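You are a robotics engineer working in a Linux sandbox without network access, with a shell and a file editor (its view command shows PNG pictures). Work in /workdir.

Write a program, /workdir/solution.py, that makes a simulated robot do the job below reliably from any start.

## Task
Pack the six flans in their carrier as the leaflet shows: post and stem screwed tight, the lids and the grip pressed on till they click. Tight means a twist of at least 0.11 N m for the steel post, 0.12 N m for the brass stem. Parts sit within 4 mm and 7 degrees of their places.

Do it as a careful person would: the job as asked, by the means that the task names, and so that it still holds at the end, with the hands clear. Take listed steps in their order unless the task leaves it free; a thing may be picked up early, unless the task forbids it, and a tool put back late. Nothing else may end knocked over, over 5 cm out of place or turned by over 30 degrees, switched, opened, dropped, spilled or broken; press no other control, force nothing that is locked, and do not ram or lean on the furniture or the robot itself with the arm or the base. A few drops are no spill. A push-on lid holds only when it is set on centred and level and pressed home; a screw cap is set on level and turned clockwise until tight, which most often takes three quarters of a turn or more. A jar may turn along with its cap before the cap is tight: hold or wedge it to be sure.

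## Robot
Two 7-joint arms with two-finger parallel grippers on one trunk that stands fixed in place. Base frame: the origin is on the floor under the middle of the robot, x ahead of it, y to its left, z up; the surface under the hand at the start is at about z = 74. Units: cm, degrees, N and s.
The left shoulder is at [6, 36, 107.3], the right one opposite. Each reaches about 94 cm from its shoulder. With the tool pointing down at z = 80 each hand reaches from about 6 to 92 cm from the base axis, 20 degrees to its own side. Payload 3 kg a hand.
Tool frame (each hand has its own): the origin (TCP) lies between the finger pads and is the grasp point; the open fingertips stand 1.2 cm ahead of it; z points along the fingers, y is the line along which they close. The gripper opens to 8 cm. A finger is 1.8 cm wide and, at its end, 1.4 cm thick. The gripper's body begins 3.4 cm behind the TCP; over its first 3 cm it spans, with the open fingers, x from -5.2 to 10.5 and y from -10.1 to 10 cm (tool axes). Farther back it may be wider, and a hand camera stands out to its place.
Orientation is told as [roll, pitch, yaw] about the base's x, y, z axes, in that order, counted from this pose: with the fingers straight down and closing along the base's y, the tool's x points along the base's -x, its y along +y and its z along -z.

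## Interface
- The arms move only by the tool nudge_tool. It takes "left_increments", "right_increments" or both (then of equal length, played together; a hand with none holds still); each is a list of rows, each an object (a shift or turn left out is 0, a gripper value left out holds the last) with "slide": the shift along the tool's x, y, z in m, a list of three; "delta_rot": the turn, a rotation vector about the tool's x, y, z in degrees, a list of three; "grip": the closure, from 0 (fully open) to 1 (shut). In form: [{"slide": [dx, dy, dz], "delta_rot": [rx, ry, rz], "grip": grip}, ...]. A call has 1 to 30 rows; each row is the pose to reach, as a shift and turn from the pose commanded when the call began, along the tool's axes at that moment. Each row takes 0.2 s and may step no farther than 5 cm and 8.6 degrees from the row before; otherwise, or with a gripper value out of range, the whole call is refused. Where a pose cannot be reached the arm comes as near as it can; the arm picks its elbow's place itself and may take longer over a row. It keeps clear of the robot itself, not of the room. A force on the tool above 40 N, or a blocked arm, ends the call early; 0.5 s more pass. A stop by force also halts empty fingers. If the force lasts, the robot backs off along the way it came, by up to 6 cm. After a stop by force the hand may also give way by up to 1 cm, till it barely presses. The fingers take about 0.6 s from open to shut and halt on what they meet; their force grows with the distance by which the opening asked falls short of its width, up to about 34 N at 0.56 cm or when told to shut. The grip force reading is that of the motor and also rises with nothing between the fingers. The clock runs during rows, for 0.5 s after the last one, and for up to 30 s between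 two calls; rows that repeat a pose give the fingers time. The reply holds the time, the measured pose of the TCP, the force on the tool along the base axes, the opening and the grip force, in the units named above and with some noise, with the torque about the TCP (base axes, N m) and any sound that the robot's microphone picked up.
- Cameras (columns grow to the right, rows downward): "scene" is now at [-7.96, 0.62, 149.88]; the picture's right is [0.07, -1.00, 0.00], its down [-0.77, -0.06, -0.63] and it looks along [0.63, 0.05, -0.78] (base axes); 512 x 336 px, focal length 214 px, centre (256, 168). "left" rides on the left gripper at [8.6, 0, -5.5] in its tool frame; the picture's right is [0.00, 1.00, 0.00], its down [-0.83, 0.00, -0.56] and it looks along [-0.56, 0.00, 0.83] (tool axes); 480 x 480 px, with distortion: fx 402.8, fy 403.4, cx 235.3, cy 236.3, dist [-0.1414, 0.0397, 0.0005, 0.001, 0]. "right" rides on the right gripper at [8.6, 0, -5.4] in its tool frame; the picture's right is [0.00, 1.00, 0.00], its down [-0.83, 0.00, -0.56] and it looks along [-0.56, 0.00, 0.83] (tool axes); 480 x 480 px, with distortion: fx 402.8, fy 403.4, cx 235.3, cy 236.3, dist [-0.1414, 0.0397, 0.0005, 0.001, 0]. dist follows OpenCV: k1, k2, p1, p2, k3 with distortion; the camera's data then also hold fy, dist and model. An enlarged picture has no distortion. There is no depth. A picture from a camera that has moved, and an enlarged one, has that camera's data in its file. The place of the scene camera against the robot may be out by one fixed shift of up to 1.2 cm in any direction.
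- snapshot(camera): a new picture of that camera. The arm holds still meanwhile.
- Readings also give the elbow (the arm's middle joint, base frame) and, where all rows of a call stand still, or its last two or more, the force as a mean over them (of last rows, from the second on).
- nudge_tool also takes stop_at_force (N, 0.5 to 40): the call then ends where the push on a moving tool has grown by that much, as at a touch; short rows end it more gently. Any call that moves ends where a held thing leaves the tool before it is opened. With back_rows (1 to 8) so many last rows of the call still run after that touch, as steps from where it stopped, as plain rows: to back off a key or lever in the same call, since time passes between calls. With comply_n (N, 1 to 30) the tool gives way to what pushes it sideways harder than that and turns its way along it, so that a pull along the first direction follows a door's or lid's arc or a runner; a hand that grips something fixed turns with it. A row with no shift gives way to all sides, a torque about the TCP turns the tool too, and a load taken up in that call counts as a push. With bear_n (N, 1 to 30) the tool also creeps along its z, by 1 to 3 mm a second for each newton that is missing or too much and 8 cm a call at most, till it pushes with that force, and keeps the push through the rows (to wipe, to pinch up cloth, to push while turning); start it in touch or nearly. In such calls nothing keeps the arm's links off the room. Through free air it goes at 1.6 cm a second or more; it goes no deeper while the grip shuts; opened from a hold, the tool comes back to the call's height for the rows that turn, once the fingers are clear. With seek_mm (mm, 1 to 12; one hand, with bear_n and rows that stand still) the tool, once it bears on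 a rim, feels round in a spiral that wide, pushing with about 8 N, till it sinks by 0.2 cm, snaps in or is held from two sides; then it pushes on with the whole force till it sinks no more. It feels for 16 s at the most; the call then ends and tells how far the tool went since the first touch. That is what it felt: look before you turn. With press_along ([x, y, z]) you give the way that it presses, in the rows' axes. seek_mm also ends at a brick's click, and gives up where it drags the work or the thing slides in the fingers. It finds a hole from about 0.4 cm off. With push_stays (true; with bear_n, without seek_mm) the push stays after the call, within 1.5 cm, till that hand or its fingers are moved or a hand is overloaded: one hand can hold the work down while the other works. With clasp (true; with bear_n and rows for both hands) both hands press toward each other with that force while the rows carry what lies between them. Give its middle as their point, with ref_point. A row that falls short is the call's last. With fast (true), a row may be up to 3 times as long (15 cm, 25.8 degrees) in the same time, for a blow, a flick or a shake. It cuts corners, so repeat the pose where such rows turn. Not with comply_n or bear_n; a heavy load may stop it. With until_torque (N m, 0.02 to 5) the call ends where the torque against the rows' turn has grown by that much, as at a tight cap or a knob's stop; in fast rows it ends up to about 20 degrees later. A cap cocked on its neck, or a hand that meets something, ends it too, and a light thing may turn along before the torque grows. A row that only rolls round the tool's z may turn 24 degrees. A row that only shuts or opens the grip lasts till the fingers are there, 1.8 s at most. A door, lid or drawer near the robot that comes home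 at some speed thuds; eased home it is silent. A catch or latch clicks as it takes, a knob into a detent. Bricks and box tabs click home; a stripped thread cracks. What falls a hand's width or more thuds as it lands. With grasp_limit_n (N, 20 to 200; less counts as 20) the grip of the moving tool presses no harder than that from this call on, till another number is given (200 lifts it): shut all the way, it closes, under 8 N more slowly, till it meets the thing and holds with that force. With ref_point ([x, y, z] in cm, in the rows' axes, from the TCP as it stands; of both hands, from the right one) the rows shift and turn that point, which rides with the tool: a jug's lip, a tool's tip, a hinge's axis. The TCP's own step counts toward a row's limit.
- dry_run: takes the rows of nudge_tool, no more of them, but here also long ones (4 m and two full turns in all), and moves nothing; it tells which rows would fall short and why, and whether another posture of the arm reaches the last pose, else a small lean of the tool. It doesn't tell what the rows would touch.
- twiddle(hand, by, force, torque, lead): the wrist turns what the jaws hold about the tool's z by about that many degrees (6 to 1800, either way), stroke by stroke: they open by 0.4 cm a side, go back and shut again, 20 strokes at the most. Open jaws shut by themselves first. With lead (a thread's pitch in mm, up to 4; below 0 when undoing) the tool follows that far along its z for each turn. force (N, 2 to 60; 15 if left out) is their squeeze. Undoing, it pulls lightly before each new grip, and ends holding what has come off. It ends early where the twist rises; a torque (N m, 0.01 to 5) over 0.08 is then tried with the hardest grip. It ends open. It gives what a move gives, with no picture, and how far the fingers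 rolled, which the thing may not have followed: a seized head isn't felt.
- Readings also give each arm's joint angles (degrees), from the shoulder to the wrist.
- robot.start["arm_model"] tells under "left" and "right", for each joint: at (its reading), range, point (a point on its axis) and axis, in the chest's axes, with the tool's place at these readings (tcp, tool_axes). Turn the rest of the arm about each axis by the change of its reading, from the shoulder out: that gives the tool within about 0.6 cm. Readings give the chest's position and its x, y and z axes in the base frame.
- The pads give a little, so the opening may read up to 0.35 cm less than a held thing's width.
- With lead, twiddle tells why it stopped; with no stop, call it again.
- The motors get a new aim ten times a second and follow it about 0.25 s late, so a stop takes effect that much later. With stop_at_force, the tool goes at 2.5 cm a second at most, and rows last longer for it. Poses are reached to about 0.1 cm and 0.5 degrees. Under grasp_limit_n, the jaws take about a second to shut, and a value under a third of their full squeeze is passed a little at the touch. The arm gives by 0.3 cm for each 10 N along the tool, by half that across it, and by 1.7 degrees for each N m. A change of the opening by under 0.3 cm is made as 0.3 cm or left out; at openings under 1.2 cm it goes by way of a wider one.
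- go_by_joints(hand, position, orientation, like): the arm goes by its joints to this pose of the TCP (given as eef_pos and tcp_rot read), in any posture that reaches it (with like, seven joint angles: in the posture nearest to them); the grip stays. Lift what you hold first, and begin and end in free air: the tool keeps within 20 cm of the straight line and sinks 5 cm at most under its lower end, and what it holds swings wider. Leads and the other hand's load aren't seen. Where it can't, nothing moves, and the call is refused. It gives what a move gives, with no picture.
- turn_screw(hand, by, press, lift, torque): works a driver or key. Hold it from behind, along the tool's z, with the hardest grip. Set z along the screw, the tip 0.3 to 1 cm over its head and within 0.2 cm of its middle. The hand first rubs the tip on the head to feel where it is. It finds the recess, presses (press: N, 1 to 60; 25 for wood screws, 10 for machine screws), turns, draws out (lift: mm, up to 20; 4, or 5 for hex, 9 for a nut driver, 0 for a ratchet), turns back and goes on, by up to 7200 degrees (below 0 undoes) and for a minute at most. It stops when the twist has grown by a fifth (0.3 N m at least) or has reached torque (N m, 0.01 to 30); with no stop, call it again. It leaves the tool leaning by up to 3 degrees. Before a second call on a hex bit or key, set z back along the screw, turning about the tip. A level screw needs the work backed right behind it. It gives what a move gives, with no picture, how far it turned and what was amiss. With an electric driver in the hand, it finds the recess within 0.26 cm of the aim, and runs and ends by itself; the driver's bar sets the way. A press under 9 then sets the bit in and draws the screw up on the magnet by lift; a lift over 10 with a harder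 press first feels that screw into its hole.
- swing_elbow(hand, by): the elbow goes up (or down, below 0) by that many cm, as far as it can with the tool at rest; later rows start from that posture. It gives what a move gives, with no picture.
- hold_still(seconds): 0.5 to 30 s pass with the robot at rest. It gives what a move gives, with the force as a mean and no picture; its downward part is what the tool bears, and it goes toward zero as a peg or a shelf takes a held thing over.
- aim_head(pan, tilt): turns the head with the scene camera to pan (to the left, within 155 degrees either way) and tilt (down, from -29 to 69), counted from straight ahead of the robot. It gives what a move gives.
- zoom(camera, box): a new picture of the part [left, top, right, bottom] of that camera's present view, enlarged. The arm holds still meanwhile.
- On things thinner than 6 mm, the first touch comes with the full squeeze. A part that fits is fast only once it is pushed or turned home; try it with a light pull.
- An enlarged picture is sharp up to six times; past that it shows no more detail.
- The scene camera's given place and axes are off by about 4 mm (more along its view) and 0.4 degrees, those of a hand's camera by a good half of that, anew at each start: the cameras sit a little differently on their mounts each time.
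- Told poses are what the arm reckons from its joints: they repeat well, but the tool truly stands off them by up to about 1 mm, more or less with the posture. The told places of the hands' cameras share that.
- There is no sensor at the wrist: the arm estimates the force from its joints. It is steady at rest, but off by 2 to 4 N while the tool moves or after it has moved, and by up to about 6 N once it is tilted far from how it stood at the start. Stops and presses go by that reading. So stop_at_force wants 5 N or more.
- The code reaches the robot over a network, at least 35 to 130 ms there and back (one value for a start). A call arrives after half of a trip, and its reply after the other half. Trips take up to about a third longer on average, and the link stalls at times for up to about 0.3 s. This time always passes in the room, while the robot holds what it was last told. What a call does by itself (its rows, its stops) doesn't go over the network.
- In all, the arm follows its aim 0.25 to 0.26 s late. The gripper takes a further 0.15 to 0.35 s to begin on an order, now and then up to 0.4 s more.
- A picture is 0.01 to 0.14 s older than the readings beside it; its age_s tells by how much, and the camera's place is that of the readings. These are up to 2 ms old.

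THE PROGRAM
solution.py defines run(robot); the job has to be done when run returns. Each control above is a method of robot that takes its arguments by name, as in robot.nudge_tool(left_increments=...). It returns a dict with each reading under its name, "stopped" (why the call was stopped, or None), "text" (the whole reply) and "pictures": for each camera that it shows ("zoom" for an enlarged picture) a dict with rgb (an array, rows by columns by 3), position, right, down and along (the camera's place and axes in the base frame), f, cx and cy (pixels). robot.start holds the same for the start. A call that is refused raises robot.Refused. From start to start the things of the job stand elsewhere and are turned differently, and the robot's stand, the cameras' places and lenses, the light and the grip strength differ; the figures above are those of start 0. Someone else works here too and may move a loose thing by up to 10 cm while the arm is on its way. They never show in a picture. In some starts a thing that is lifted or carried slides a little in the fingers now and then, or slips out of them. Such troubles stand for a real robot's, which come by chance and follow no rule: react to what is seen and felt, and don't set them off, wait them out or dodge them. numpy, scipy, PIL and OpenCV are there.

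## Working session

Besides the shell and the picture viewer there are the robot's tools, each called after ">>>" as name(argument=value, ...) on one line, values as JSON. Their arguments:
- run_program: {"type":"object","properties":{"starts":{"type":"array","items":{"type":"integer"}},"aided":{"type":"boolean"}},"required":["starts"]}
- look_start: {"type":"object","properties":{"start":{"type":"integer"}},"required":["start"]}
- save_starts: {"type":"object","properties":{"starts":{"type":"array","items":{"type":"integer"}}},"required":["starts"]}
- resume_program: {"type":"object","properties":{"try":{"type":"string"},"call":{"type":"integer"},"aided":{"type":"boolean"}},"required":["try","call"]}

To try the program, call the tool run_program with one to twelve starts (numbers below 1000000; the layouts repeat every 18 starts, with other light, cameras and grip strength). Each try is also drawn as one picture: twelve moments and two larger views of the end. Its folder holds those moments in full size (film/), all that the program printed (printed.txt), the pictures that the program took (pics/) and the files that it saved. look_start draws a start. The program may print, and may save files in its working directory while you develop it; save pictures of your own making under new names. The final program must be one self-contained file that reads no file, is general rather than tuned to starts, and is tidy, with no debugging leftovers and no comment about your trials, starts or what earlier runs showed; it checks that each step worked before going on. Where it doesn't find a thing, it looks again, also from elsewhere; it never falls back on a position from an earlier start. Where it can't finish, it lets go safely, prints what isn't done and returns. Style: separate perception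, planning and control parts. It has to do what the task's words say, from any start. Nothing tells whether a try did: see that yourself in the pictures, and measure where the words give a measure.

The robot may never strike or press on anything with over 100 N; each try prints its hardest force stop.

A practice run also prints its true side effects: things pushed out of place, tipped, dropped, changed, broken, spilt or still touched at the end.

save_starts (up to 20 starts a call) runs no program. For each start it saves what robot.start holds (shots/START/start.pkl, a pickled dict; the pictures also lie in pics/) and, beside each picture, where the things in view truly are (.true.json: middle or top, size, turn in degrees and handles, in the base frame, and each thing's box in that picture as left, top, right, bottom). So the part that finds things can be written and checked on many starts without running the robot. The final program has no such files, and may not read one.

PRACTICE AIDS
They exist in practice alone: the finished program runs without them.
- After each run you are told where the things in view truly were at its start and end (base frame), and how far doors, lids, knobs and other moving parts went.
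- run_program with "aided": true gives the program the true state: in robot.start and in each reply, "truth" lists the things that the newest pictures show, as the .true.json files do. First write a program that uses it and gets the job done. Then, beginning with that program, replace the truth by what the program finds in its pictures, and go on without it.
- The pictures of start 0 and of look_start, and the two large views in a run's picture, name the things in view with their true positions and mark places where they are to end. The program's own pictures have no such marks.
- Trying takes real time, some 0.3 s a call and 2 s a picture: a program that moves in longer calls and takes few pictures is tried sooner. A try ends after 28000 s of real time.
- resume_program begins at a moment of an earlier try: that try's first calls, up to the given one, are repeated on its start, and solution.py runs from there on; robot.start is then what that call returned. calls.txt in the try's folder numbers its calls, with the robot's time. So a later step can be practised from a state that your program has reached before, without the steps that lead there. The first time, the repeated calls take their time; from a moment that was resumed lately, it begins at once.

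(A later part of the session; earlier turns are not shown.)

```bash
cd /workdir && cat src/a_head.py src/b_parts.py
```

```text
"""Packs six flans into their two-tier carrier.

The order is the leaflet's: three moulds, three lids, steel post, upper tier,
three moulds, three lids, brass stem, wooden grip.

After some geometry and a model of the carrier come perception (finding things
in pictures), planning (where the hands go), control (moving and feeling) and
the job itself.
Lengths are in cm, angles in degrees, forces in N and twists in N m.
"""
import re
from dataclasses import dataclass, field, replace
from functools import cached_property

import cv2
import numpy as np
from scipy import ndimage
from scipy.optimize import least_squares
from scipy.spatial.transform import Rotation

# ---------------------------------------------------------------------------
# Geometry
# ---------------------------------------------------------------------------

TABLE = 74.0
TABLE_FRONT = 26.0  # the table's edge is nearer to the robot than this
UP = np.array([0.0, 0.0, 1.0])


def turn(vector):
    """The rotation matrix of a rotation vector."""
    return Rotation.from_rotvec(vector, degrees=True).as_matrix()


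def heading(angle):
    """The level unit vector at this angle (or these angles) from the x axis."""
    angle = np.radians(angle)
    return np.stack([np.cos(angle), np.sin(angle), np.zeros_like(angle)], axis=-1)


def bearing(vector):
    """The angle of a vector from the x axis, seen from above."""
    return float(np.degrees(np.arctan2(vector[1], vector[0])))


def wrap(angle, period=360.0):
    """The equivalent angle nearest to zero."""
    return (angle + period / 2) % period - period / 2


def apart(a, b):
    """The level distance between two points."""
    return float(np.hypot(a[0] - b[0], a[1] - b[1]))


@dataclass
class Pose:
    """A frame: its origin and its axes (as columns). A thing's origin is its foot."""
    origin: np.ndarray
    axes: np.ndarray = field(default_factory=lambda: np.eye(3))

    @staticmethod
    def upright(place, z, yaw=0.0):
        return Pose(np.array([place[0], place[1], z], float), turn(yaw * UP))

    def __matmul__(self, other):
        return Pose(self.apply(other.origin), self.axes @ other.axes)

    def apply(self, points):
        return np.asarray(points, float) @ self.axes.T + self.origin

    def inverse(self):
        return Pose(-self.axes.T @ self.origin, self.axes.T)

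    def shifted(self, shift):
        return Pose(self.origin + shift, self.axes)

    def at_height(self, z):
        return self.shifted((z - self.z) * UP)

    @property
    def z(self):
        return float(self.origin[2])

    @property
    def yaw(self):
        return wrap(bearing(self.axes[:, 1]) - 90)

    @property
    def pitch(self):
        return float(-np.degrees(np.arcsin(np.clip(self.axes[2, 0], -1, 1))))

    @property
    def tilt(self):
        return float(np.degrees(np.arccos(np.clip(self.axes[2, 2], -1, 1))))


def turned(*profile, sides=72):
    """Points on a solid of revolution (or a prism), from (radius, height) pairs."""
    around = heading(np.arange(sides) * 360 / sides)
    return np.vstack([radius * around + height * UP for radius, height in profile])


def lattice(xs, ys, zs):
    """All points with these coordinates."""
    return np.stack(np.meshgrid(xs, ys, zs), axis=-1).reshape(-1, 3).astype(float)


# ---------------------------------------------------------------------------
# The parts of the carrier
# ---------------------------------------------------------------------------

@dataclass(eq=False)
class Shape:
    """A convex shape, and the mix of log colours that is higher inside it than around it."""
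    points: np.ndarray
    colour: tuple = None
    contrast: float = None

    @cached_property
    def middle(self):
        return (self.points.min(axis=0) + self.points.max(axis=0)) / 2

    def at(self, offset):
        return replace(self, points=self.points + offset)


@dataclass(eq=False)
class Part:
    """A kind of part. Heights count from its foot."""
    name: str
    shape: Shape
    redness: tuple      # range of log(red / green) inside the shape
    yellowness: tuple   # range of log(green / blue)
    solids: tuple       # (radius, height) of the cylinders that enclose it
    grasp: float        # height at which the pads take it
    width: float        # its width there
    opening: float      # opening of the fingers on their way round it
    entry: float        # how far above its place it begins to meet its seat
    gap: float          # how far above its place it may rest before it is pressed or screwed home
    symmetry: int = 10  # step between the turns that are as good as each other
    squeeze: float = 34.0
    waists: tuple = ()  # heights and widths at which it can be taken when it lies, if not as when it stands

    @property
    def radius(self):
        return self.solids[0][0]

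    @property
    def height(self):
        return max(height for _, height in self.solids)

    @cached_property
    def body(self):
        """Points on the edges and the underside of the cylinders that enclose it."""
        return turned((self.radius / 3, 0.0), (self.radius / 1.5, 0.0), (self.radius, 0.0), *self.solids, sides=16)


@dataclass(eq=False)
class Slot:
    """The place of a part's foot, in the frame of the base or of the tier on its post."""
    part: Part
    offset: np.ndarray
    on_tier: bool = False


LEAFLET_SLOPE = np.array([np.sin(np.radians(30)), 0.0, np.cos(np.radians(30))])
LEAFLET_WIDTH, LEAFLET_HEIGHT = 42.0, 30.0
LEAFLET = Shape(np.array([up * LEAFLET_SLOPE + [0, side * LEAFLET_WIDTH / 2, 0]
                          for up in (0, LEAFLET_HEIGHT) for side in (-1, 1)]), (1.5, 0, -0.5), 0.2)
HOLDER = Shape(lattice([-5.55, 5.55], [-2.38, 2.38], [0, 2.0]), (2, -1, -2), 0.35)
SOCKET = np.array([3.2, 0.0, 0.5])
DISC = Shape(turned((8.88, 0.0), (8.88, 0.4)), (1, -1, 0), 0.4)
HUB_HOLE = Shape(turned((0.45, 2.4)), (-1, 0, 0), 0.2)
RING = (Shape(turned((2.46, 1.37)), (-1, 0, 0), 0.2), Shape(turned((2.86, 1.37)), (1, 0, 0), 0.2))
RING_PLACES = 5.67 * heading(np.array([0.0, 120.0, 240.0]))
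HUB_FLATS = 22.5 + 45 * np.arange(8)
FEET = 0.8

MOULD = Part("flan mould", Shape(turned((2.66, 4.62)), (1, 0, -1), 0.3),
             redness=(0.3, 1.25), yellowness=(0.5, 3.0), solids=((2.85, 4.6),),
             grasp=3.6, width=5.6, opening=8.0, entry=1.2, gap=0.4, squeeze=20.0)
LID = Part("lid", Shape(turned((3.22, 0.0), (3.22, 0.87)), (0.7, 0.9, -0.6), 0.17),
           redness=(-0.2, 0.35), yellowness=(-0.2, 0.5), solids=((3.2, 0.87), (0.8, 2.3)),
           grasp=2.22, width=1.5, opening=4.0, entry=0.6, gap=0.42, waists=((0.45, 6.4),))
POST = Part("steel post", Shape(turned((0.84, 0.0), (0.84, 6.8))),
            redness=(-1.0, 1.0), yellowness=(-1.0, 1.0), solids=((0.95, 6.8), (0.4, 10.3)),
            grasp=7.0, width=1.6, opening=3.6, entry=1.2, gap=0.85, symmetry=60,
            waists=((5.6, 1.7), (3.3, 1.7), (1.0, 1.7), (9.2, 0.8)))
TIER = Part("upper tier", DISC,
            redness=(0.8, 4.0), yellowness=(-0.5, 0.7), solids=((8.9, 1.55), (1.2, 2.4)),
            grasp=2.85, width=2.3, opening=4.0, entry=3.5, gap=0.4, symmetry=120)
STEM = Part("brass stem", Shape(turned((0.924, 1.5), (0.924, 6.2), sides=6), (0.5, 0.5, -1), 0.3),
            redness=(0.0, 0.85), yellowness=(0.5, 3.0), solids=((0.95, 6.2), (0.4, 7.3)),
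            grasp=5.5, width=1.6, opening=3.6, entry=1.1, gap=0.8, symmetry=60,
            waists=((5.0, 1.7), (3.0, 1.7), (1.0, 1.7)))
GRIP = Part("wooden grip",
            Shape(turned((1.3, 0.0), (1.62, 0.8), (1.78, 2.1), (1.6, 2.7), (0.9, 3.2)), (1, -1, 0), 0.25),
            redness=(0.3, 1.15), yellowness=(0.2, 1.1), solids=((1.8, 3.2),),
            grasp=2.1, width=3.55, opening=5.6, entry=1.1, gap=0.7)

PARTS = (TIER, MOULD, LID, GRIP, STEM, POST)
SCREWED = (POST, STEM)
PRESSED = (LID, GRIP)

# For parts that have fallen: the outline of the bulk, and marks that tell the top from the foot.
ALL_ROUND = {
    MOULD: [Shape(turned((2.2, 0.0), (2.78, 4.6))), MOULD.shape],
    LID: [LID.shape, Shape(turned((0.75, 2.3)))],
    POST: [POST.shape, Shape(turned((0.4, 6.8), (0.4, 10.3)))],
    TIER: [DISC, HUB_HOLE],
    STEM: [Shape(turned((0.84, 0.0), (0.84, 6.2))), Shape(turned((0.4, 6.2), (0.4, 7.3)))],
    GRIP: [Shape(turned((1.48, 0.0), (1.78, 2.1), (1.6, 2.7), (0.9, 3.2))), Shape(turned((0.45, 0.0)))],
}

TIER_SLOT = Slot(TIER, 8.4 * UP)
STEPS = ([Slot(MOULD, ring + 1.2 * UP) for ring in RING_PLACES],
         [Slot(LID, ring + 5.2 * UP) for ring in RING_PLACES],
         [Slot(POST, 1.6 * UP)],
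         [TIER_SLOT],
         [Slot(MOULD, ring + 0.4 * UP, on_tier=True) for ring in RING_PLACES],
         [Slot(LID, ring + 4.4 * UP, on_tier=True) for ring in RING_PLACES],
         [Slot(STEM, 2.4 * UP, on_tier=True)],
         [Slot(GRIP, 8.6 * UP, on_tier=True)])
SLOTS = [slot for step in STEPS for slot in step]


@dataclass(eq=False)
class Thing:
    """A loose part. Unless it has fallen, it stands on the table or in the holder."""
    part: Part
    pose: Pose
    fallen: bool = False

    def solids(self):
        """Upright cylinders (x, y, radius, top) that enclose it."""
        lean = np.sin(np.radians(self.pose.tilt))
        shares = np.linspace(0, 1, 6) if self.fallen else [1]
        return [(x, y, radius, z + lean * radius) for radius, height in self.part.solids
                for x, y, z in self.pose.apply(np.outer(shares, height * UP))]


@dataclass
class World:
    """What is known of the table."""
    leaflet: Pose = None
    holder: Pose = None
    base: Pose = None
    tier: Pose = None   # set once the tier is on the post
    loose: list = field(default_factory=list)
    packed: list = field(default_factory=list)
    tight: list = field(default_factory=list)
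    racked: list = field(default_factory=lambda: list(SCREWED))     # the parts that stand in the holder

    @property
    def deck(self):
        """The level of the carrier that is being filled."""
        return self.tier or self.base

    @property
    def skew(self):
        """How far the tier's rings are turned from those of the base."""
        return wrap(self.tier.yaw - self.base.yaw, 120)

    def open_slots(self):
        """The slots that are left of the leaflet's present step."""
        left = ([slot for slot in step if slot not in self.packed] for step in STEPS)
        return next((slots for slots in left if slots), [])

    def things(self, part):
        return [thing for thing in self.loose if thing.part is part]

    def missing(self, part):
        """How many such parts are neither packed nor found."""
        return sum(slot.part is part and slot not in self.packed for slot in SLOTS) - len(self.things(part))

    def forget(self, thing):
        """Drops a thing that wasn't found. Those in the holder are only ever found together."""
        self.loose = [other for other in self.loose
                      if other is not thing and not (thing.part in self.racked and other.part in self.racked)]

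    def take(self, thing):
        self.loose.remove(thing)
        self.racked = [part for part in self.racked if part is not thing.part]

    def put(self, part, pose):
        """Notes a part that stands on the table or in its socket. Returns it as a thing."""
        self.loose.append(Thing(part, pose))
        if part in SCREWED and apart(pose.origin, self.socket(part).origin) < 1.0:
            self.racked.append(part)
        return self.loose[-1]

    def pack(self, slot):
        self.packed.append(slot)
        if slot is TIER_SLOT:
            self.tier = self.home(slot)

    def set_deck(self, deck):
        if self.tier:
            self.tier, self.base = deck, Pose.upright(deck.origin, TABLE, self.base.yaw)
        else:
            self.base = deck

    def set_holder(self, holder):
        """Notes the holder, with the parts that still stand in its sockets."""
        self.holder = holder
        for part in self.racked:
            if self.missing(part):
                self.loose.append(Thing(part, holder))
            self.things(part)[0].pose = self.socket(part)

    def socket(self, part):
        return self.holder @ Pose(SOCKET if part is STEM else SOCKET * [-1, 1, 1])

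    def home(self, slot):
        deck = self.tier if slot.on_tier else self.base
        place = deck.apply(slot.offset)
        return Pose.upright(place, place[2], deck.yaw)

    def carrier_solids(self):
        """Upright cylinders (x, y, radius, top) that enclose the carrier as it stands."""
        x, y, z = self.base.origin
        solids = [(x, y, 8.9, z + 1.2), (x, y, 0.4, z + 2.8)]
        solids += [(x, y, 2.9, z + 2.2) for x, y, z in self.base.apply(RING_PLACES)]
        return solids + [solid for slot in self.packed for solid in Thing(slot.part, self.home(slot)).solids()]

    def obstacles(self, without=None):
        solids = self.carrier_solids()
        solids += [solid for thing in self.loose if thing is not without for solid in thing.solids()]
        if self.holder:
            solids += [(x, y, 3.2, z) for x, y, z in self.holder.apply(lattice([-3.2, 0, 3.2], [0], [2.0]))]
        return Obstacles(np.array(solids), self.leaflet)

    def in_plain_sight(self, camera, point, margin=0.0):
        """Whether neither the leaflet nor the carrier stands between the two."""
        ray = point + np.linspace(0, 1, 150)[:, None] * (camera - point)
        solids = self.carrier_solids() if self.base else np.zeros((0, 4))
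        return Obstacles(np.array(solids), self.leaflet).clearance(ray) > margin


@dataclass
class Obstacles:
    """The table, the leaflet with its stand, and upright cylinders."""
    cylinders: np.ndarray
    leaflet: Pose

    def gaps(self, points, sizes=0.0):
        """The gap from points, or balls, to each obstacle. Heights are better known than places, so they count more."""
        x, y, radius, top = self.cylinders.T[..., None]
        lowest = points[:, 2] - sizes
        beside = np.hypot(points[:, 0] - x, points[:, 1] - y) - np.maximum(radius, 0.9) - sizes
        to_cylinders = np.maximum(beside, 2.5 * (lowest - top)).min(axis=1)
        local = self.leaflet.inverse().apply(points)
        to_leaflet = np.max([local @ np.cross(LEAFLET_SLOPE, [0, 1, 0]),
                             np.abs(local[:, 1]) - LEAFLET_WIDTH / 2,
                             local[:, 2] - LEAFLET_HEIGHT * LEAFLET_SLOPE[2]], axis=0) - sizes
        return np.append(to_cylinders, [to_leaflet.min() - 0.5, 2.5 * (lowest.min() - TABLE)])

    def floor(self, places):
        """The height of whatever is under each of these places."""
        x, y, radius, top = self.cylinders.T
        return np.where(np.hypot(places[..., :1] - x, places[..., 1:2] - y) < radius, top, TABLE).max(axis=-1)

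    def room(self, place):
        """How far a place on the table is from the nearest thing."""
        return float(self.gaps(np.array([[place[0], place[1], TABLE]]))[:-1].min())

    def clearance(self, points):
        return float(self.gaps(points).min())


class Mishap(Exception):
    """A step went otherwise than planned."""


class Slip(Mishap):
    """The load left the fingers."""


class Shortfall(Mishap):
    """The arm doesn't reach a pose from its present posture."""


class DeadEnd(Exception):
    """The job can't be finished."""
```

```bash
cd /workdir && cat src/c_see.py
```

```text
# ---------------------------------------------------------------------------
# Perception: outlines in pictures
# ---------------------------------------------------------------------------

CEILING = 250.0


class View:
    """A picture with its camera. The correction is a shift and a turn in camera axes."""

    def __init__(self, picture, correction):
        self.picture = picture
        told = np.array([picture["right"], picture["down"], picture["along"]], float).T
        self.position = np.asarray(picture["position"], float) + told @ correction[:3]
        self.axes = told @ turn(correction[3:])
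        self.focal = np.array([picture["f"], picture.get("fy", picture["f"])])
        self.centre = np.array([picture["cx"], picture["cy"]]) - 0.5
        self.distortion = picture.get("dist", np.zeros(5))
        self.size = np.array(np.shape(picture["rgb"])[1::-1])
        self.channels = {}
        self.cover = np.pad(np.zeros(self.size[::-1] - 6, np.float32), 3, constant_values=CEILING)

    def slopes(self, points):
        local = (np.asarray(points, float) - self.position) @ self.axes
        return np.clip(local[..., :2] / np.maximum(local[..., 2:], 0.5), -9, 9)

    def project(self, points):
        x, y = np.moveaxis(self.slopes(points), -1, 0)
        k1, k2, p1, p2, k3 = self.distortion
        rr = x * x + y * y
        gain = 1 + rr * (k1 + rr * (k2 + rr * k3))
        bent = np.stack([x * gain + 2 * p1 * x * y + p2 * (rr + 2 * x * x),
                         y * gain + 2 * p2 * x * y + p1 * (rr + 2 * y * y)], axis=-1)
        return bent * self.focal + self.centre

    def pixel_size(self, point):
        return max(5.0, float((point - self.position) @ self.axes[:, 2])) / self.focal[0]

    def ignore(self, points, below=CEILING, margin=5):
        """Leaves out of account what lies behind these points and below that height."""
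        hull = cv2.convexHull(np.clip(self.project(points), -5000, 5000).astype(np.int32))
        patch = cv2.fillConvexPoly(np.zeros_like(self.cover), hull, below)
        self.cover = np.maximum(self.cover, cv2.polylines(patch, [hull], True, below, thickness=2 * margin))

    def shows(self, pixels, heights=CEILING):
        column, row = np.moveaxis(np.clip(pixels + 0.5, 0, self.size - 1).astype(int), -1, 0)
        return self.cover[row, column] < heights

    @cached_property
    def log_colour(self):
        """Logarithms of the colours: their differences hardly depend on the light."""
        rgb = np.asarray(self.picture["rgb"], np.float32)
        return np.log(cv2.GaussianBlur(rgb, (0, 0), 0.7) + 12)

    @cached_property
    def edge_distances(self):
        """For each of twelve directions, how far each pixel is from an edge of any colour that faces that way."""
        dx, dy = (cv2.Sobel(self.log_colour, -1, *order) for order in ((1, 0), (0, 1)))
        doubled = np.sum((dx + 1j * dy) ** 2, axis=-1)
        gradient = 1000 * np.sqrt(doubled)
        grain = max(2.2 * np.median(np.abs(gradient)), 100)
        edges = cv2.Canny(gradient.real.astype(np.int16), gradient.imag.astype(np.int16),
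                          grain, 2 * grain, L2gradient=True) > 0
        facing = [np.abs(wrap(np.angle(gradient, deg=True) - way, 180)) < 15 for way in range(0, 180, 15)]
        return np.array([ndimage.distance_transform_edt(~(edges & fits)) for fits in facing], np.float32)

    def channel(self, colour, blur=0.0):
        key = (colour, round(blur, 1))
        if key not in self.channels:
            image = self.log_colour @ np.array(colour, np.float32)
            self.channels[key] = cv2.GaussianBlur(image, (0, 0), blur) if blur else image
        return self.channels[key]


@dataclass
class Fit:
    """Shapes laid on a picture, with the outline points that edges bear out."""
    pose: Pose
    in_view: np.ndarray     # for each picture and shape, the share of the outline that is in view
    support: np.ndarray     # and the share that is borne out
    points: np.ndarray
    edges: np.ndarray
    normals: np.ndarray


def sample(image, pixels):
    """The values of a one-channel image at (column, row) places."""
    return ndimage.map_coordinates(image, [pixels[..., 1], pixels[..., 0]], order=1, mode="nearest")


def outline(view, shape, pose, count):
    """Evenly spread points of a shape's outline, and their outward normals in the picture."""
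    flat = view.slopes(pose.apply(shape.points))
    hull = cv2.convexHull((1000 * flat).astype(np.float32), returnPoints=False)[:, 0]
    loop = np.append(hull, hull[0])
    way = np.append(0, np.cumsum(np.linalg.norm(np.diff(flat[loop], axis=0), axis=1)))

    def along(offset):
        stations = (np.arange(count) + offset) / count * way[-1]
        return np.stack([np.interp(stations, way, c) for c in shape.points[loop].T], axis=1)

    tangents = view.project(pose.apply(along(0.8))) - view.project(pose.apply(along(0.2)))
    normals = tangents[:, ::-1] * [1, -1]
    return along(0.5), normals / (np.linalg.norm(normals, axis=1, keepdims=True) + 1e-9)


def match(view, shapes, pose, shifts, slack):
    """For each shift of the pose, how well the outlines lie on edges, give or take slack (cm)."""
    width = max(1.5, 0.8 * slack / view.pixel_size(pose.origin))
    scores = []
    for shape in shapes:
        image = view.channel(shape.colour, 0.5 * width)
        points, normals = outline(view, shape, pose, 36)
        pixels = view.project(pose.apply(points) + shifts[..., None, :])
        drop = sample(image, pixels - width * normals) - sample(image, pixels + width * normals)
        scores.append(np.mean(np.tanh(drop / shape.contrast) * view.shows(pixels), axis=-1))
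    return np.mean(scores, axis=0)


def scan(view, shapes, pose, reach, step):
    """The (score, pose) pairs within reach in x and y at which the outlines match, best first."""
    xs, ys = (np.arange(-int(r / step), int(r / step) + 1) * step for r in np.broadcast_to(reach, 2))
    shifts = lattice(xs, ys, [0]).reshape(len(ys), len(xs), 3)
    scores = match(view, shapes, pose, shifts, step)
    peaks = (scores == ndimage.maximum_filter(scores, size=5)) & (scores > 0.12)
    order = np.argsort(-scores[peaks])[:40]
    return [(score, pose.shifted(shift)) for score, shift in zip(scores[peaks][order], shifts[peaks][order])]


def nearest_edges(view, shape, pose, reach):
    """Outline points, their normals, the best edge within reach pixels of each, and its strength."""
    points, normals = outline(view, shape, pose, 120)
    pixels = view.project(pose.apply(points))
    offsets = np.arange(-2 * int(reach + 4), 2 * int(reach + 4) + 1) / 2
    lines = pixels[:, None] + offsets[:, None] * normals[:, None]
    across = normals[:, None, ::-1] * [1, -1]
    image = view.channel(shape.colour)
    profiles = np.mean([sample(image, lines + side * across) for side in (-1, 0, 1)], axis=0)
    drops = -8 * ndimage.gaussian_filter1d(profiles, 1.5, axis=1, order=1) / shape.contrast
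    crest = (drops >= ndimage.maximum_filter1d(drops, 3, axis=1)) & (np.abs(offsets) <= reach)
    merit = np.maximum(drops, 0) * crest * view.shows(lines)
    best = np.clip(np.argmax(merit * np.exp(-(offsets / reach) ** 2), axis=1), 1, len(offsets) - 2)
    rows = np.arange(len(pixels))
    before, top, after = (drops[rows, best + k] for k in (-1, 0, 1))
    fine = np.clip((after - before) / (4 * top - 2 * before - 2 * after + 1e-9), -1, 1) / 2
    return points, normals, pixels + (offsets[best] + fine)[:, None] * normals, merit[rows, best]


def refine(views, shapes, pose, reach, shift=2.0, rise=0.001, tilt=0.01, yaw=0.01):
    """Fits outlines to the pictures' edges, starting up to reach (cm) off.

    Shift, rise, tilt and yaw tell how far the pose may be expected to change.
    Blur may swell each outline a little.
    """
    pairs = [(view, shape) for view in views for shape in shapes]
    play = np.r_[shift, shift, rise, tilt, tilt, yaw, np.full(len(pairs), 0.5)]
    values = np.zeros(len(play))

    def placed(trial):
        return Pose(pose.origin + trial[:3], turn(trial[3:6]) @ pose.axes)

    pixel = np.mean([view.pixel_size(pose.origin) for view in views])
    for span in np.geomspace(max(3.0, reach / pixel), 3.0, 5):
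        found = [nearest_edges(view, shape, placed(values), span) for view, shape in pairs]
        points, normals, edges, strength = (np.array(item) for item in zip(*found))

        def misses(trial):
            pixels = [view.project(rim) for (view, _), rim in zip(pairs, placed(trial).apply(points))]
            return (np.sum((edges - pixels) * normals, axis=-1) - trial[6:, None]).ravel()

        slope = (misses(values) - [misses(values + 0.01 * unit) for unit in np.eye(len(play))]) / 0.01
        for _ in range(4):
            miss = misses(values)
            weighted = slope * np.tanh(strength.ravel()) ** 2 / (1 + (2.5 * miss / span) ** 2) ** 2
            values = values + np.linalg.solve(weighted @ slope.T + np.diag(4 / play ** 2),
                                              weighted @ miss - 4 * values / play ** 2)
    good = (np.abs(misses(values)).reshape(strength.shape) < max(1.5, 0.08 / pixel)) & (strength > 0.5)
    in_view = np.mean([view.shows(rim) for (view, _), rim in zip(pairs, edges)], axis=1)
    return Fit(placed(values), in_view, good.mean(axis=1), points[good], edges[good], normals[good])


def best_of(fits, least):
    """The fit with the most support, if it has at least that much."""
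    best = max(fits, key=lambda fit: fit.support.mean(), default=None)
    return best if best and best.support.mean() >= least else None


# ---------------------------------------------------------------------------
# Perception: the things of the job
# ---------------------------------------------------------------------------

def has_colour_of(view, part, pose):
    rim = view.project(pose.apply(outline(view, part.shape, pose, 24)[0]))
    inside = rim.mean(axis=0) + np.multiply.outer([0.2, 0.45, 0.7], rim - rim.mean(axis=0))
    tests = (((1, -1, 0), part.redness), ((0, 1, -1), part.yellowness))
    return all(low < np.median(sample(view.channel(colour), inside)) < high for colour, (low, high) in tests)


def sightings(view, world, part, around, reach):
    """(quality, pose) for each such part that stands within reach of a pose."""
    step = 0.4 if np.max(reach) > 8 else 0.2
    found = []
    for score, pose in scan(view, [part.shape], around, reach, step):
        middle = pose.origin + part.height / 2 * UP
        if score > 0.45 and has_colour_of(view, part, pose) and world.in_plain_sight(view.position, middle):
            fit = refine([view], [part.shape], pose, 1.25 * step)
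            if score + fit.support[0] > (1.0 if part in (TIER, STEM) else 1.25):
                found.append((score + fit.support[0], fit.pose))
    return found


def distinct(found, part):
    """The poses of these sightings, clearest first, without those that overlap a clearer one."""
    kept = []
    for _, pose in sorted(found, key=lambda sighting: -sighting[0]):
        if all(apart(pose.origin, other.origin) > 1.5 * part.radius for other in kept):
            kept.append(pose)
    return kept


def find_parts(view, world, part, around, reach):
    return distinct(sightings(view, world, part, around, reach), part)


def find_leaflet(view):
    guesses = [guess for yaw in range(-24, 25, 3)
               for guess in scan(view, [LEAFLET], Pose.upright((82, 0), TABLE, yaw), (16, 26), 0.5)[:3]]
    guesses.sort(key=lambda guess: -guess[0])
    fit = best_of([refine([view], [LEAFLET], pose, 1.0, yaw=10) for _, pose in guesses[:12]], 0.3)
    return fit and fit.pose


def find_base(view, leaflet):
    """The empty base: the red disc with a steel washer, not a red hub, in its middle."""
    for disc in find_parts(view, World(leaflet), TIER, Pose.upright((62, 0), TABLE + FEET), (30, 45)):
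        washer = view.project(disc.apply(turned((0.3, 0.8), (0.7, 0.8), sides=12)))
        if np.median(sample(view.channel((1, -1, 0)), washer)) < 0.7:
            return disc.at_height(TABLE)
    return None


def find_holder(world, looks):
    """The holder, from the brass stem in its socket. Its x axis points from the post to the stem."""
    shapes, fits = [HOLDER, STEM.shape.at(SOCKET)], []
    for view, around, reach in looks:
        stems = find_parts(view, world, STEM, around.at_height(TABLE + SOCKET[2]), reach)
        for stem in [stem for stem in stems if has_room(world, STEM, stem)][:4]:
            guesses = []
            for yaw in range(0, 360, 4):
                pose = Pose.upright(stem.origin, TABLE, yaw).shifted(-SOCKET[0] * heading(yaw))
                guesses += scan(view, shapes, pose, 0.3, 0.15)[:1]
            guesses.sort(key=lambda guess: -guess[0])
            fits += [refine([view], shapes, pose, 0.3, yaw=10) for _, pose in guesses[:4]]
    fit = best_of([fit for fit in fits if fit.support[0] > 0.45], 0.4)
    return fit and fit.pose


def has_room(world, part, pose):
    """Whether a part can stand there, beside the things that are known. A fallen one may lean on it."""
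    return all(apart(pose.origin, thing.pose.origin) > thing.part.radius + (0.0 if thing.fallen else part.radius - 0.5)
               for thing in world.loose if thing.part not in SCREWED)


def find_missing(world, looks):
    """Adds to the world what it lacks, from looks given as (view, middle, reach)."""
    for part in (TIER, MOULD, LID, GRIP):
        found = [sighting for view, around, reach in looks if world.missing(part)
                 for sighting in sightings(view, world, part, around, reach)]
        for pose in distinct(found, part):
            if world.missing(part) and has_room(world, part, pose):
                world.loose.append(Thing(part, pose))
    holder = any(world.missing(part) for part in world.racked) and find_holder(world, looks)
    if holder:
        world.set_holder(holder)


def deck_shapes(world):
    """What shows of the carrier from above: a disc, and a ring, mould or lid at each place."""
    floor = 0.0 if world.tier else FEET
    shapes = [DISC.at(floor * UP)]
    for ring in RING_PLACES:
        stack = [slot for slot in world.packed
                 if slot.on_tier == bool(world.tier) and apart(slot.offset, ring) < 1]
        if stack:
            shapes.append(stack[-1].part.shape.at(stack[-1].offset))
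        else:
            shapes += [shape.at(ring + floor * UP) for shape in RING]
    return shapes


def find_deck(view, world, tilt):
    """The pose of the carrier's open level, which may have moved and turned, and may tilt so much."""
    shapes = deck_shapes(world)
    last = Pose.upright(world.deck.origin, world.deck.z, world.deck.yaw)
    guesses = [last]
    for _, pose in scan(view, shapes[:1], last, 12.0, 0.4)[:2]:
        disc = refine([view], shapes[:1], pose, 0.5).pose
        turns = [Pose.upright(disc.origin, disc.z, last.yaw + by) for by in range(-60, 61, 3)]
        guesses.append(max(turns, key=lambda guess: match(view, shapes[1:], guess, np.zeros(3), 0.2)))
    fit = best_of([refine([view], shapes, guess, 0.5, tilt=tilt, yaw=5) for guess in guesses], 0.3)
    return fit and fit.pose.at_height(last.z)


def confirm_deck(view, world):
    """The pose of the carrier's open level, if a close view of a part of it shows it about where it was."""
    fit = refine([view], deck_shapes(world), world.deck, 0.45, shift=0.15, tilt=0.5 if world.tier else 0.01, yaw=0.5)
    print(' hover', round(fit.support.sum() / fit.in_view.sum(), 2), round(apart(fit.pose.origin, world.deck.origin), 2))  #DBG
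    return fit.pose if fit.support.sum() > 0.45 * fit.in_view.sum() else None


def find_again(view, world, thing):
    """A loose thing's pose, from a hand camera's picture of the place where it was."""
    if thing.part in world.racked:
        holder = find_holder(world, [(view, world.holder @ Pose(SOCKET), 4.0)])
        return holder and holder @ world.holder.inverse() @ thing.pose
    poses = find_parts(view, world, thing.part, thing.pose, 4.0)
    pose = poses[0] if poses else find_at(view, thing.part, thing.pose)
    return find_deck(view, World(tier=pose), tilt=0.01) if pose and thing.part is TIER else pose


def find_slide(view, part, pose):
    """How far below this pose a part in the fingers shows."""
    shapes, slides = [DISC, HUB_HOLE] if part is TIER else [part.shape], np.arange(-0.4, 2.4, 0.05)
    scores = match(view, shapes, pose, -np.outer(slides, UP), 0.15) * (1 - 0.05 * np.abs(slides))
    fit = refine([view], shapes, pose.shifted(-slides[np.argmax(scores)] * UP), 0.35, shift=0.01, rise=0.3)
    return pose.z - fit.pose.z if fit.support.sum() > 0.35 else 0.0


def find_at(view, part, pose):
    """The part's exact pose, if it shows in that place."""
    fit = refine([view], [part.shape], pose, 0.5, shift=0.5, rise=0.1)
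    print(' shows', fit.support.round(2), round(apart(fit.pose.origin, pose.origin), 2))  #DBG
    shows = fit.support[0] > 0.35 * fit.in_view[0] and apart(fit.pose.origin, pose.origin) < 0.6
    return fit.pose.at_height(pose.z) if shows else None


def find_bare_base(view, around):
    """The empty base, in a picture of a camera that isn't calibrated yet."""
    disc = [DISC.at(FEET * UP)]
    fit = best_of([refine([view], disc, pose, 0.9, rise=0.5)
                   for _, pose in scan(view, disc, around, 12.0, 0.5)[:3]], 0.3)
    return fit and fit.pose.at_height(TABLE)


def calibrate(pictures, base):
    """A hand camera's correction, from pictures of the base taken from several sides."""
    disc = DISC.at(FEET * UP)
    correction, base = np.zeros(6), Pose(base.origin)
    for _ in range(3):
        views = [View(picture, correction) for picture in pictures]
        fits = [refine([view], [disc], base, 0.9, rise=0.5) for view in views]

        def misses(values):
            foot = [values[6], values[7], TABLE]
            along = [np.sum((fit.edges - View(picture, values[:6]).project(fit.points + foot)) * fit.normals, axis=1)
                     for picture, fit in zip(pictures, fits)]
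            return np.concatenate([np.concatenate(along) - values[8], 12 * values[:6], 6 * values[8:]])

        solved = least_squares(misses, np.r_[correction, base.origin[:2], 0.0]).x
        correction, base = solved[:6], Pose.upright(solved[6:8], TABLE)
    if min(fit.support[0] for fit in fits) < 0.35 or max(apart(f.pose.origin, base.origin) for f in fits) > 0.15:
        return None
    return correction


# ---------------------------------------------------------------------------
# Perception: things that may have fallen, in pictures from several sides
# ---------------------------------------------------------------------------

OUT_OF_VIEW = 1000.0


def edge_gaps(view, points, normals, order):
    """How many pixels each outline point is from an edge that runs its way."""
    pixels = view.project(points)
    ways = np.round(np.degrees(np.arctan2(normals[:, 1], normals[:, 0])) / 15) % 12
    places = np.broadcast_arrays(ways, pixels[..., 1], pixels[..., 0])
    gaps = ndimage.map_coordinates(view.edge_distances, places, order=order, mode="nearest")
    return np.where(view.shows(pixels, points[..., 2]), gaps, OUT_OF_VIEW)


def share_in_view(merits, gaps):
    """The mean merit of the outline points that are in view, unless these are too few."""
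    return np.mean(merits, axis=-1) / np.maximum(np.mean(gaps < OUT_OF_VIEW, axis=-1), 0.6)


def attitudes(step):
    """Axes whose z points every way, about step degrees apart."""
    for tilt in np.arange(0, 181, step):
        count = max(1, round(360 / step * np.sin(np.radians(tilt))))
        yield from turn(tilt * heading(np.arange(count) * 360 / count))


def resting_guesses(views, obstacles, part, near):
    """Poses in which a part may have come to rest near a place, likeliest first."""
    ticks, fine = np.arange(-17, 17.1, 0.7), np.arange(-27, 27.1, 0.25)
    places = lattice(ticks, ticks, [0]).reshape(len(ticks), len(ticks), 1, 3)
    floor = obstacles.floor(lattice(fine, fine, [0]).reshape(len(fine), len(fine), 3) + near)
    slack = (0.4 + 0.06 * part.radius) / views[0].pixel_size(np.array([near[0], near[1], TABLE + 3]))
    guesses = []
    for axes in attitudes(15):
        pose = Pose(np.array([near[0], near[1], TABLE + 3]), axes) @ Pose(-part.height / 2 * UP)
        body = pose.apply(part.body * [0.9, 0.9, 1]) + places
        lifts = np.max(sample(floor, 4 * (body - near - fine[0])) - body[..., 2], axis=-1)
        shifts = places + lifts[..., None, None] * UP
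        outlines = [(view, *outline(view, ALL_ROUND[part][0], pose, 20)) for view in views]
        gaps = np.dstack([edge_gaps(view, pose.apply(rim) + shifts, normals, 0) for view, rim, normals in outlines])
        scores = share_in_view(1 / (1 + (gaps / slack) ** 4), gaps)
        peaks = (scores == ndimage.maximum_filter(scores, size=5)) & (scores > 0.3)
        guesses += [(score, pose.shifted(shift[0])) for score, shift in zip(scores[peaks], shifts[peaks])]
    return [pose for _, pose in sorted(guesses, key=lambda guess: -guess[0])]


def snap_to_edges(views, shapes, pose):
    """Fits outlines to edges of any colour. Returns the pose, and the share of each outline that lies on them."""
    middle = Pose(shapes[0].middle)
    for tolerance in (6.0, 3.0, 1.5):
        outlines = [(view, *outline(view, shape, pose, 48)) for shape in shapes for view in views]

        def placed(values, start=pose):
            return start @ middle @ Pose(values[:3], turn([*(10 * values[3:]), 0])) @ middle.inverse()

        def gaps(values):
            trial = placed(values)
            return np.concatenate([edge_gaps(view, trial.apply(rim), normals, 1) for view, rim, normals in outlines])

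        solved = least_squares(gaps, np.zeros(5), loss="arctan", f_scale=tolerance, max_nfev=12)
        pose = placed(solved.x)
    left = solved.fun.reshape(len(shapes), -1)
    return pose, share_in_view(left < 1.5, left)


def unrest(obstacles, part, pose):
    """How far a part would float over all that could bear it or, below zero, be sunk into the table."""
    body, rims = pose.apply(part.body), pose.apply(np.vstack([shape.points for shape in ALL_ROUND[part]]))
    return max(0.0, np.min(body[:, 2] - obstacles.floor(body))) + min(0.0, rims[:, 2].min() - TABLE)


def imbalance(obstacles, part, pose):
    """How far the middle of a part with nothing to lean on would be beside the points on which it rests."""
    body = pose.apply(part.body)
    if obstacles.gaps(body)[:-1].min() < 1.0:
        return 0.0
    feet = cv2.convexHull(body[body[:, 2] < body[:, 2].min() + 0.5, :2].astype(np.float32))
    return max(0.0, -cv2.pointPolygonTest(feet, pose.apply(part.height / 3 * UP)[:2].tolist(), True))


def right_way_up(views, obstacles, part, pose):
    """The pose or its reverse, whichever can rest so and shows the marks that face upward; and how well it does."""
    bulk, *marks = ALL_ROUND[part]
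    options = []
    for way in (pose, pose @ Pose(2 * bulk.middle, turn([180, 0, 0]))):
        facing = [mark for mark in marks if np.sign(mark.middle[2] - bulk.middle[2]) * way.axes[2, 2] > -0.5]
        way, (support, *shown) = snap_to_edges(views, [bulk, *facing], way)
        marked = max(shown, default=0.3)
        misfit = max(0.0, abs(unrest(obstacles, part, way)) - 0.4) + min(0.4, 0.2 * imbalance(obstacles, part, way))
        options.append((2 * support + marked - misfit, way, marked))
    return max(options, key=lambda option: option[0])[1:]


def at_rest(obstacles, part, pose):
    """The thing that shows in this pose: standing on the table, or fallen."""
    if pose.tilt < 12 and pose.z < TABLE + 0.4:
        return Thing(part, Pose.upright(pose.apply(ALL_ROUND[part][0].middle), TABLE))
    return Thing(part, pose.shifted(-np.clip(unrest(obstacles, part, pose), -0.6, 0.6) * UP), fallen=True)


def find_fallen(views, world, part, near):
    """A part that lies or stands near a place, in any attitude and on anything.

    Any two straight edges look like a rod, so the post and the stem must also show their thin ends.
    The post's bulk shows less well than that of the others, since its steel mirrors what is around it.
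    """
    bulk, obstacles = ALL_ROUND[part][0], world.obstacles()
    known = world.loose + [Thing(slot.part, world.home(slot)) for slot in world.packed]

    def count_near(pose, things):
        middles = [thing.pose.apply(ALL_ROUND[thing.part][0].middle) for thing in things]
        return sum(np.linalg.norm(pose.apply(bulk.middle) - middle) < 1.5 for middle in middles)

    def may_be(pose):
        return (pose.origin[0] > TABLE_FRONT and not count_near(pose, known)
                and (part is MOULD or sum(has_colour_of(view, part, pose) for view in views) > 1))

    guesses, tried = [], []
    for pose in resting_guesses(views, obstacles, part, near)[:1000]:
        if len(guesses) < 30 and count_near(pose, guesses) < 6 and may_be(pose):
            guesses.append(Thing(part, pose))
    fits = [snap_to_edges(views, [bulk], guess.pose) for guess in guesses]
    if fits:
        middle = max(fits, key=lambda fit: fit[1][0])[0].apply(bulk.middle)
        fits += [snap_to_edges(views, [bulk], Pose(middle, axes) @ Pose(-bulk.middle)) for axes in attitudes(36)]
    for pose, (support,) in sorted(fits, key=lambda fit: -fit[1][0]):
        if support > (0.52 if part is POST else 0.62) and len(tried) < 4 and not count_near(pose, tried) and may_be(pose):
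            tried.append(Thing(part, pose))
            pose, marked = right_way_up(views, obstacles, part, pose)
            print(' way', part.name, pose, support, marked)  #DBG
            if part not in SCREWED or support + 2 * marked > 1.55:
                print('Fallen', part.name, pose.apply(part.height / 2 * UP).round(1), round(pose.tilt), round(support, 2), 'unrest', round(unrest(obstacles, part, pose), 1))  #DBG
                return at_rest(obstacles, part, pose)
    print(' no', part.name, round(max([fit[1][0] for fit in fits], default=0), 2))  #DBG
    return None


def is_in_socket(views, world, part):
    """Whether the post or the stem shows in its socket of the holder."""
    socket = world.socket(part)
    pose, shown = snap_to_edges(views, ALL_ROUND[part], socket)
    return shown.sum() > 0.75 and pose.tilt < 15 and apart(pose.apply(part.grasp * UP), socket.origin) < 0.8


def hide_behind_carrier(views, world):
    for x, y, radius, top in world.carrier_solids():
        for view in views if radius > 2 else ():
            view.ignore(turned((radius, top), sides=24) + [x, y, 0], below=top - 1.6, margin=1)


def find_strays(views, world, near):
    """Adds to the world what it lacks, as far as the pictures show it."""
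    hide_behind_carrier(views, world)
    for part in [part for part in PARTS if part not in world.racked]:
        if part in SCREWED and world.missing(part) and is_in_socket(views, world, part):
            world.put(part, world.socket(part))
        while world.missing(part) and (thing := find_fallen(views, world, part, near)):
            world.loose.append(thing)
    find_missing(world, [(view, Pose.upright(near, TABLE), 18) for view in views])
```

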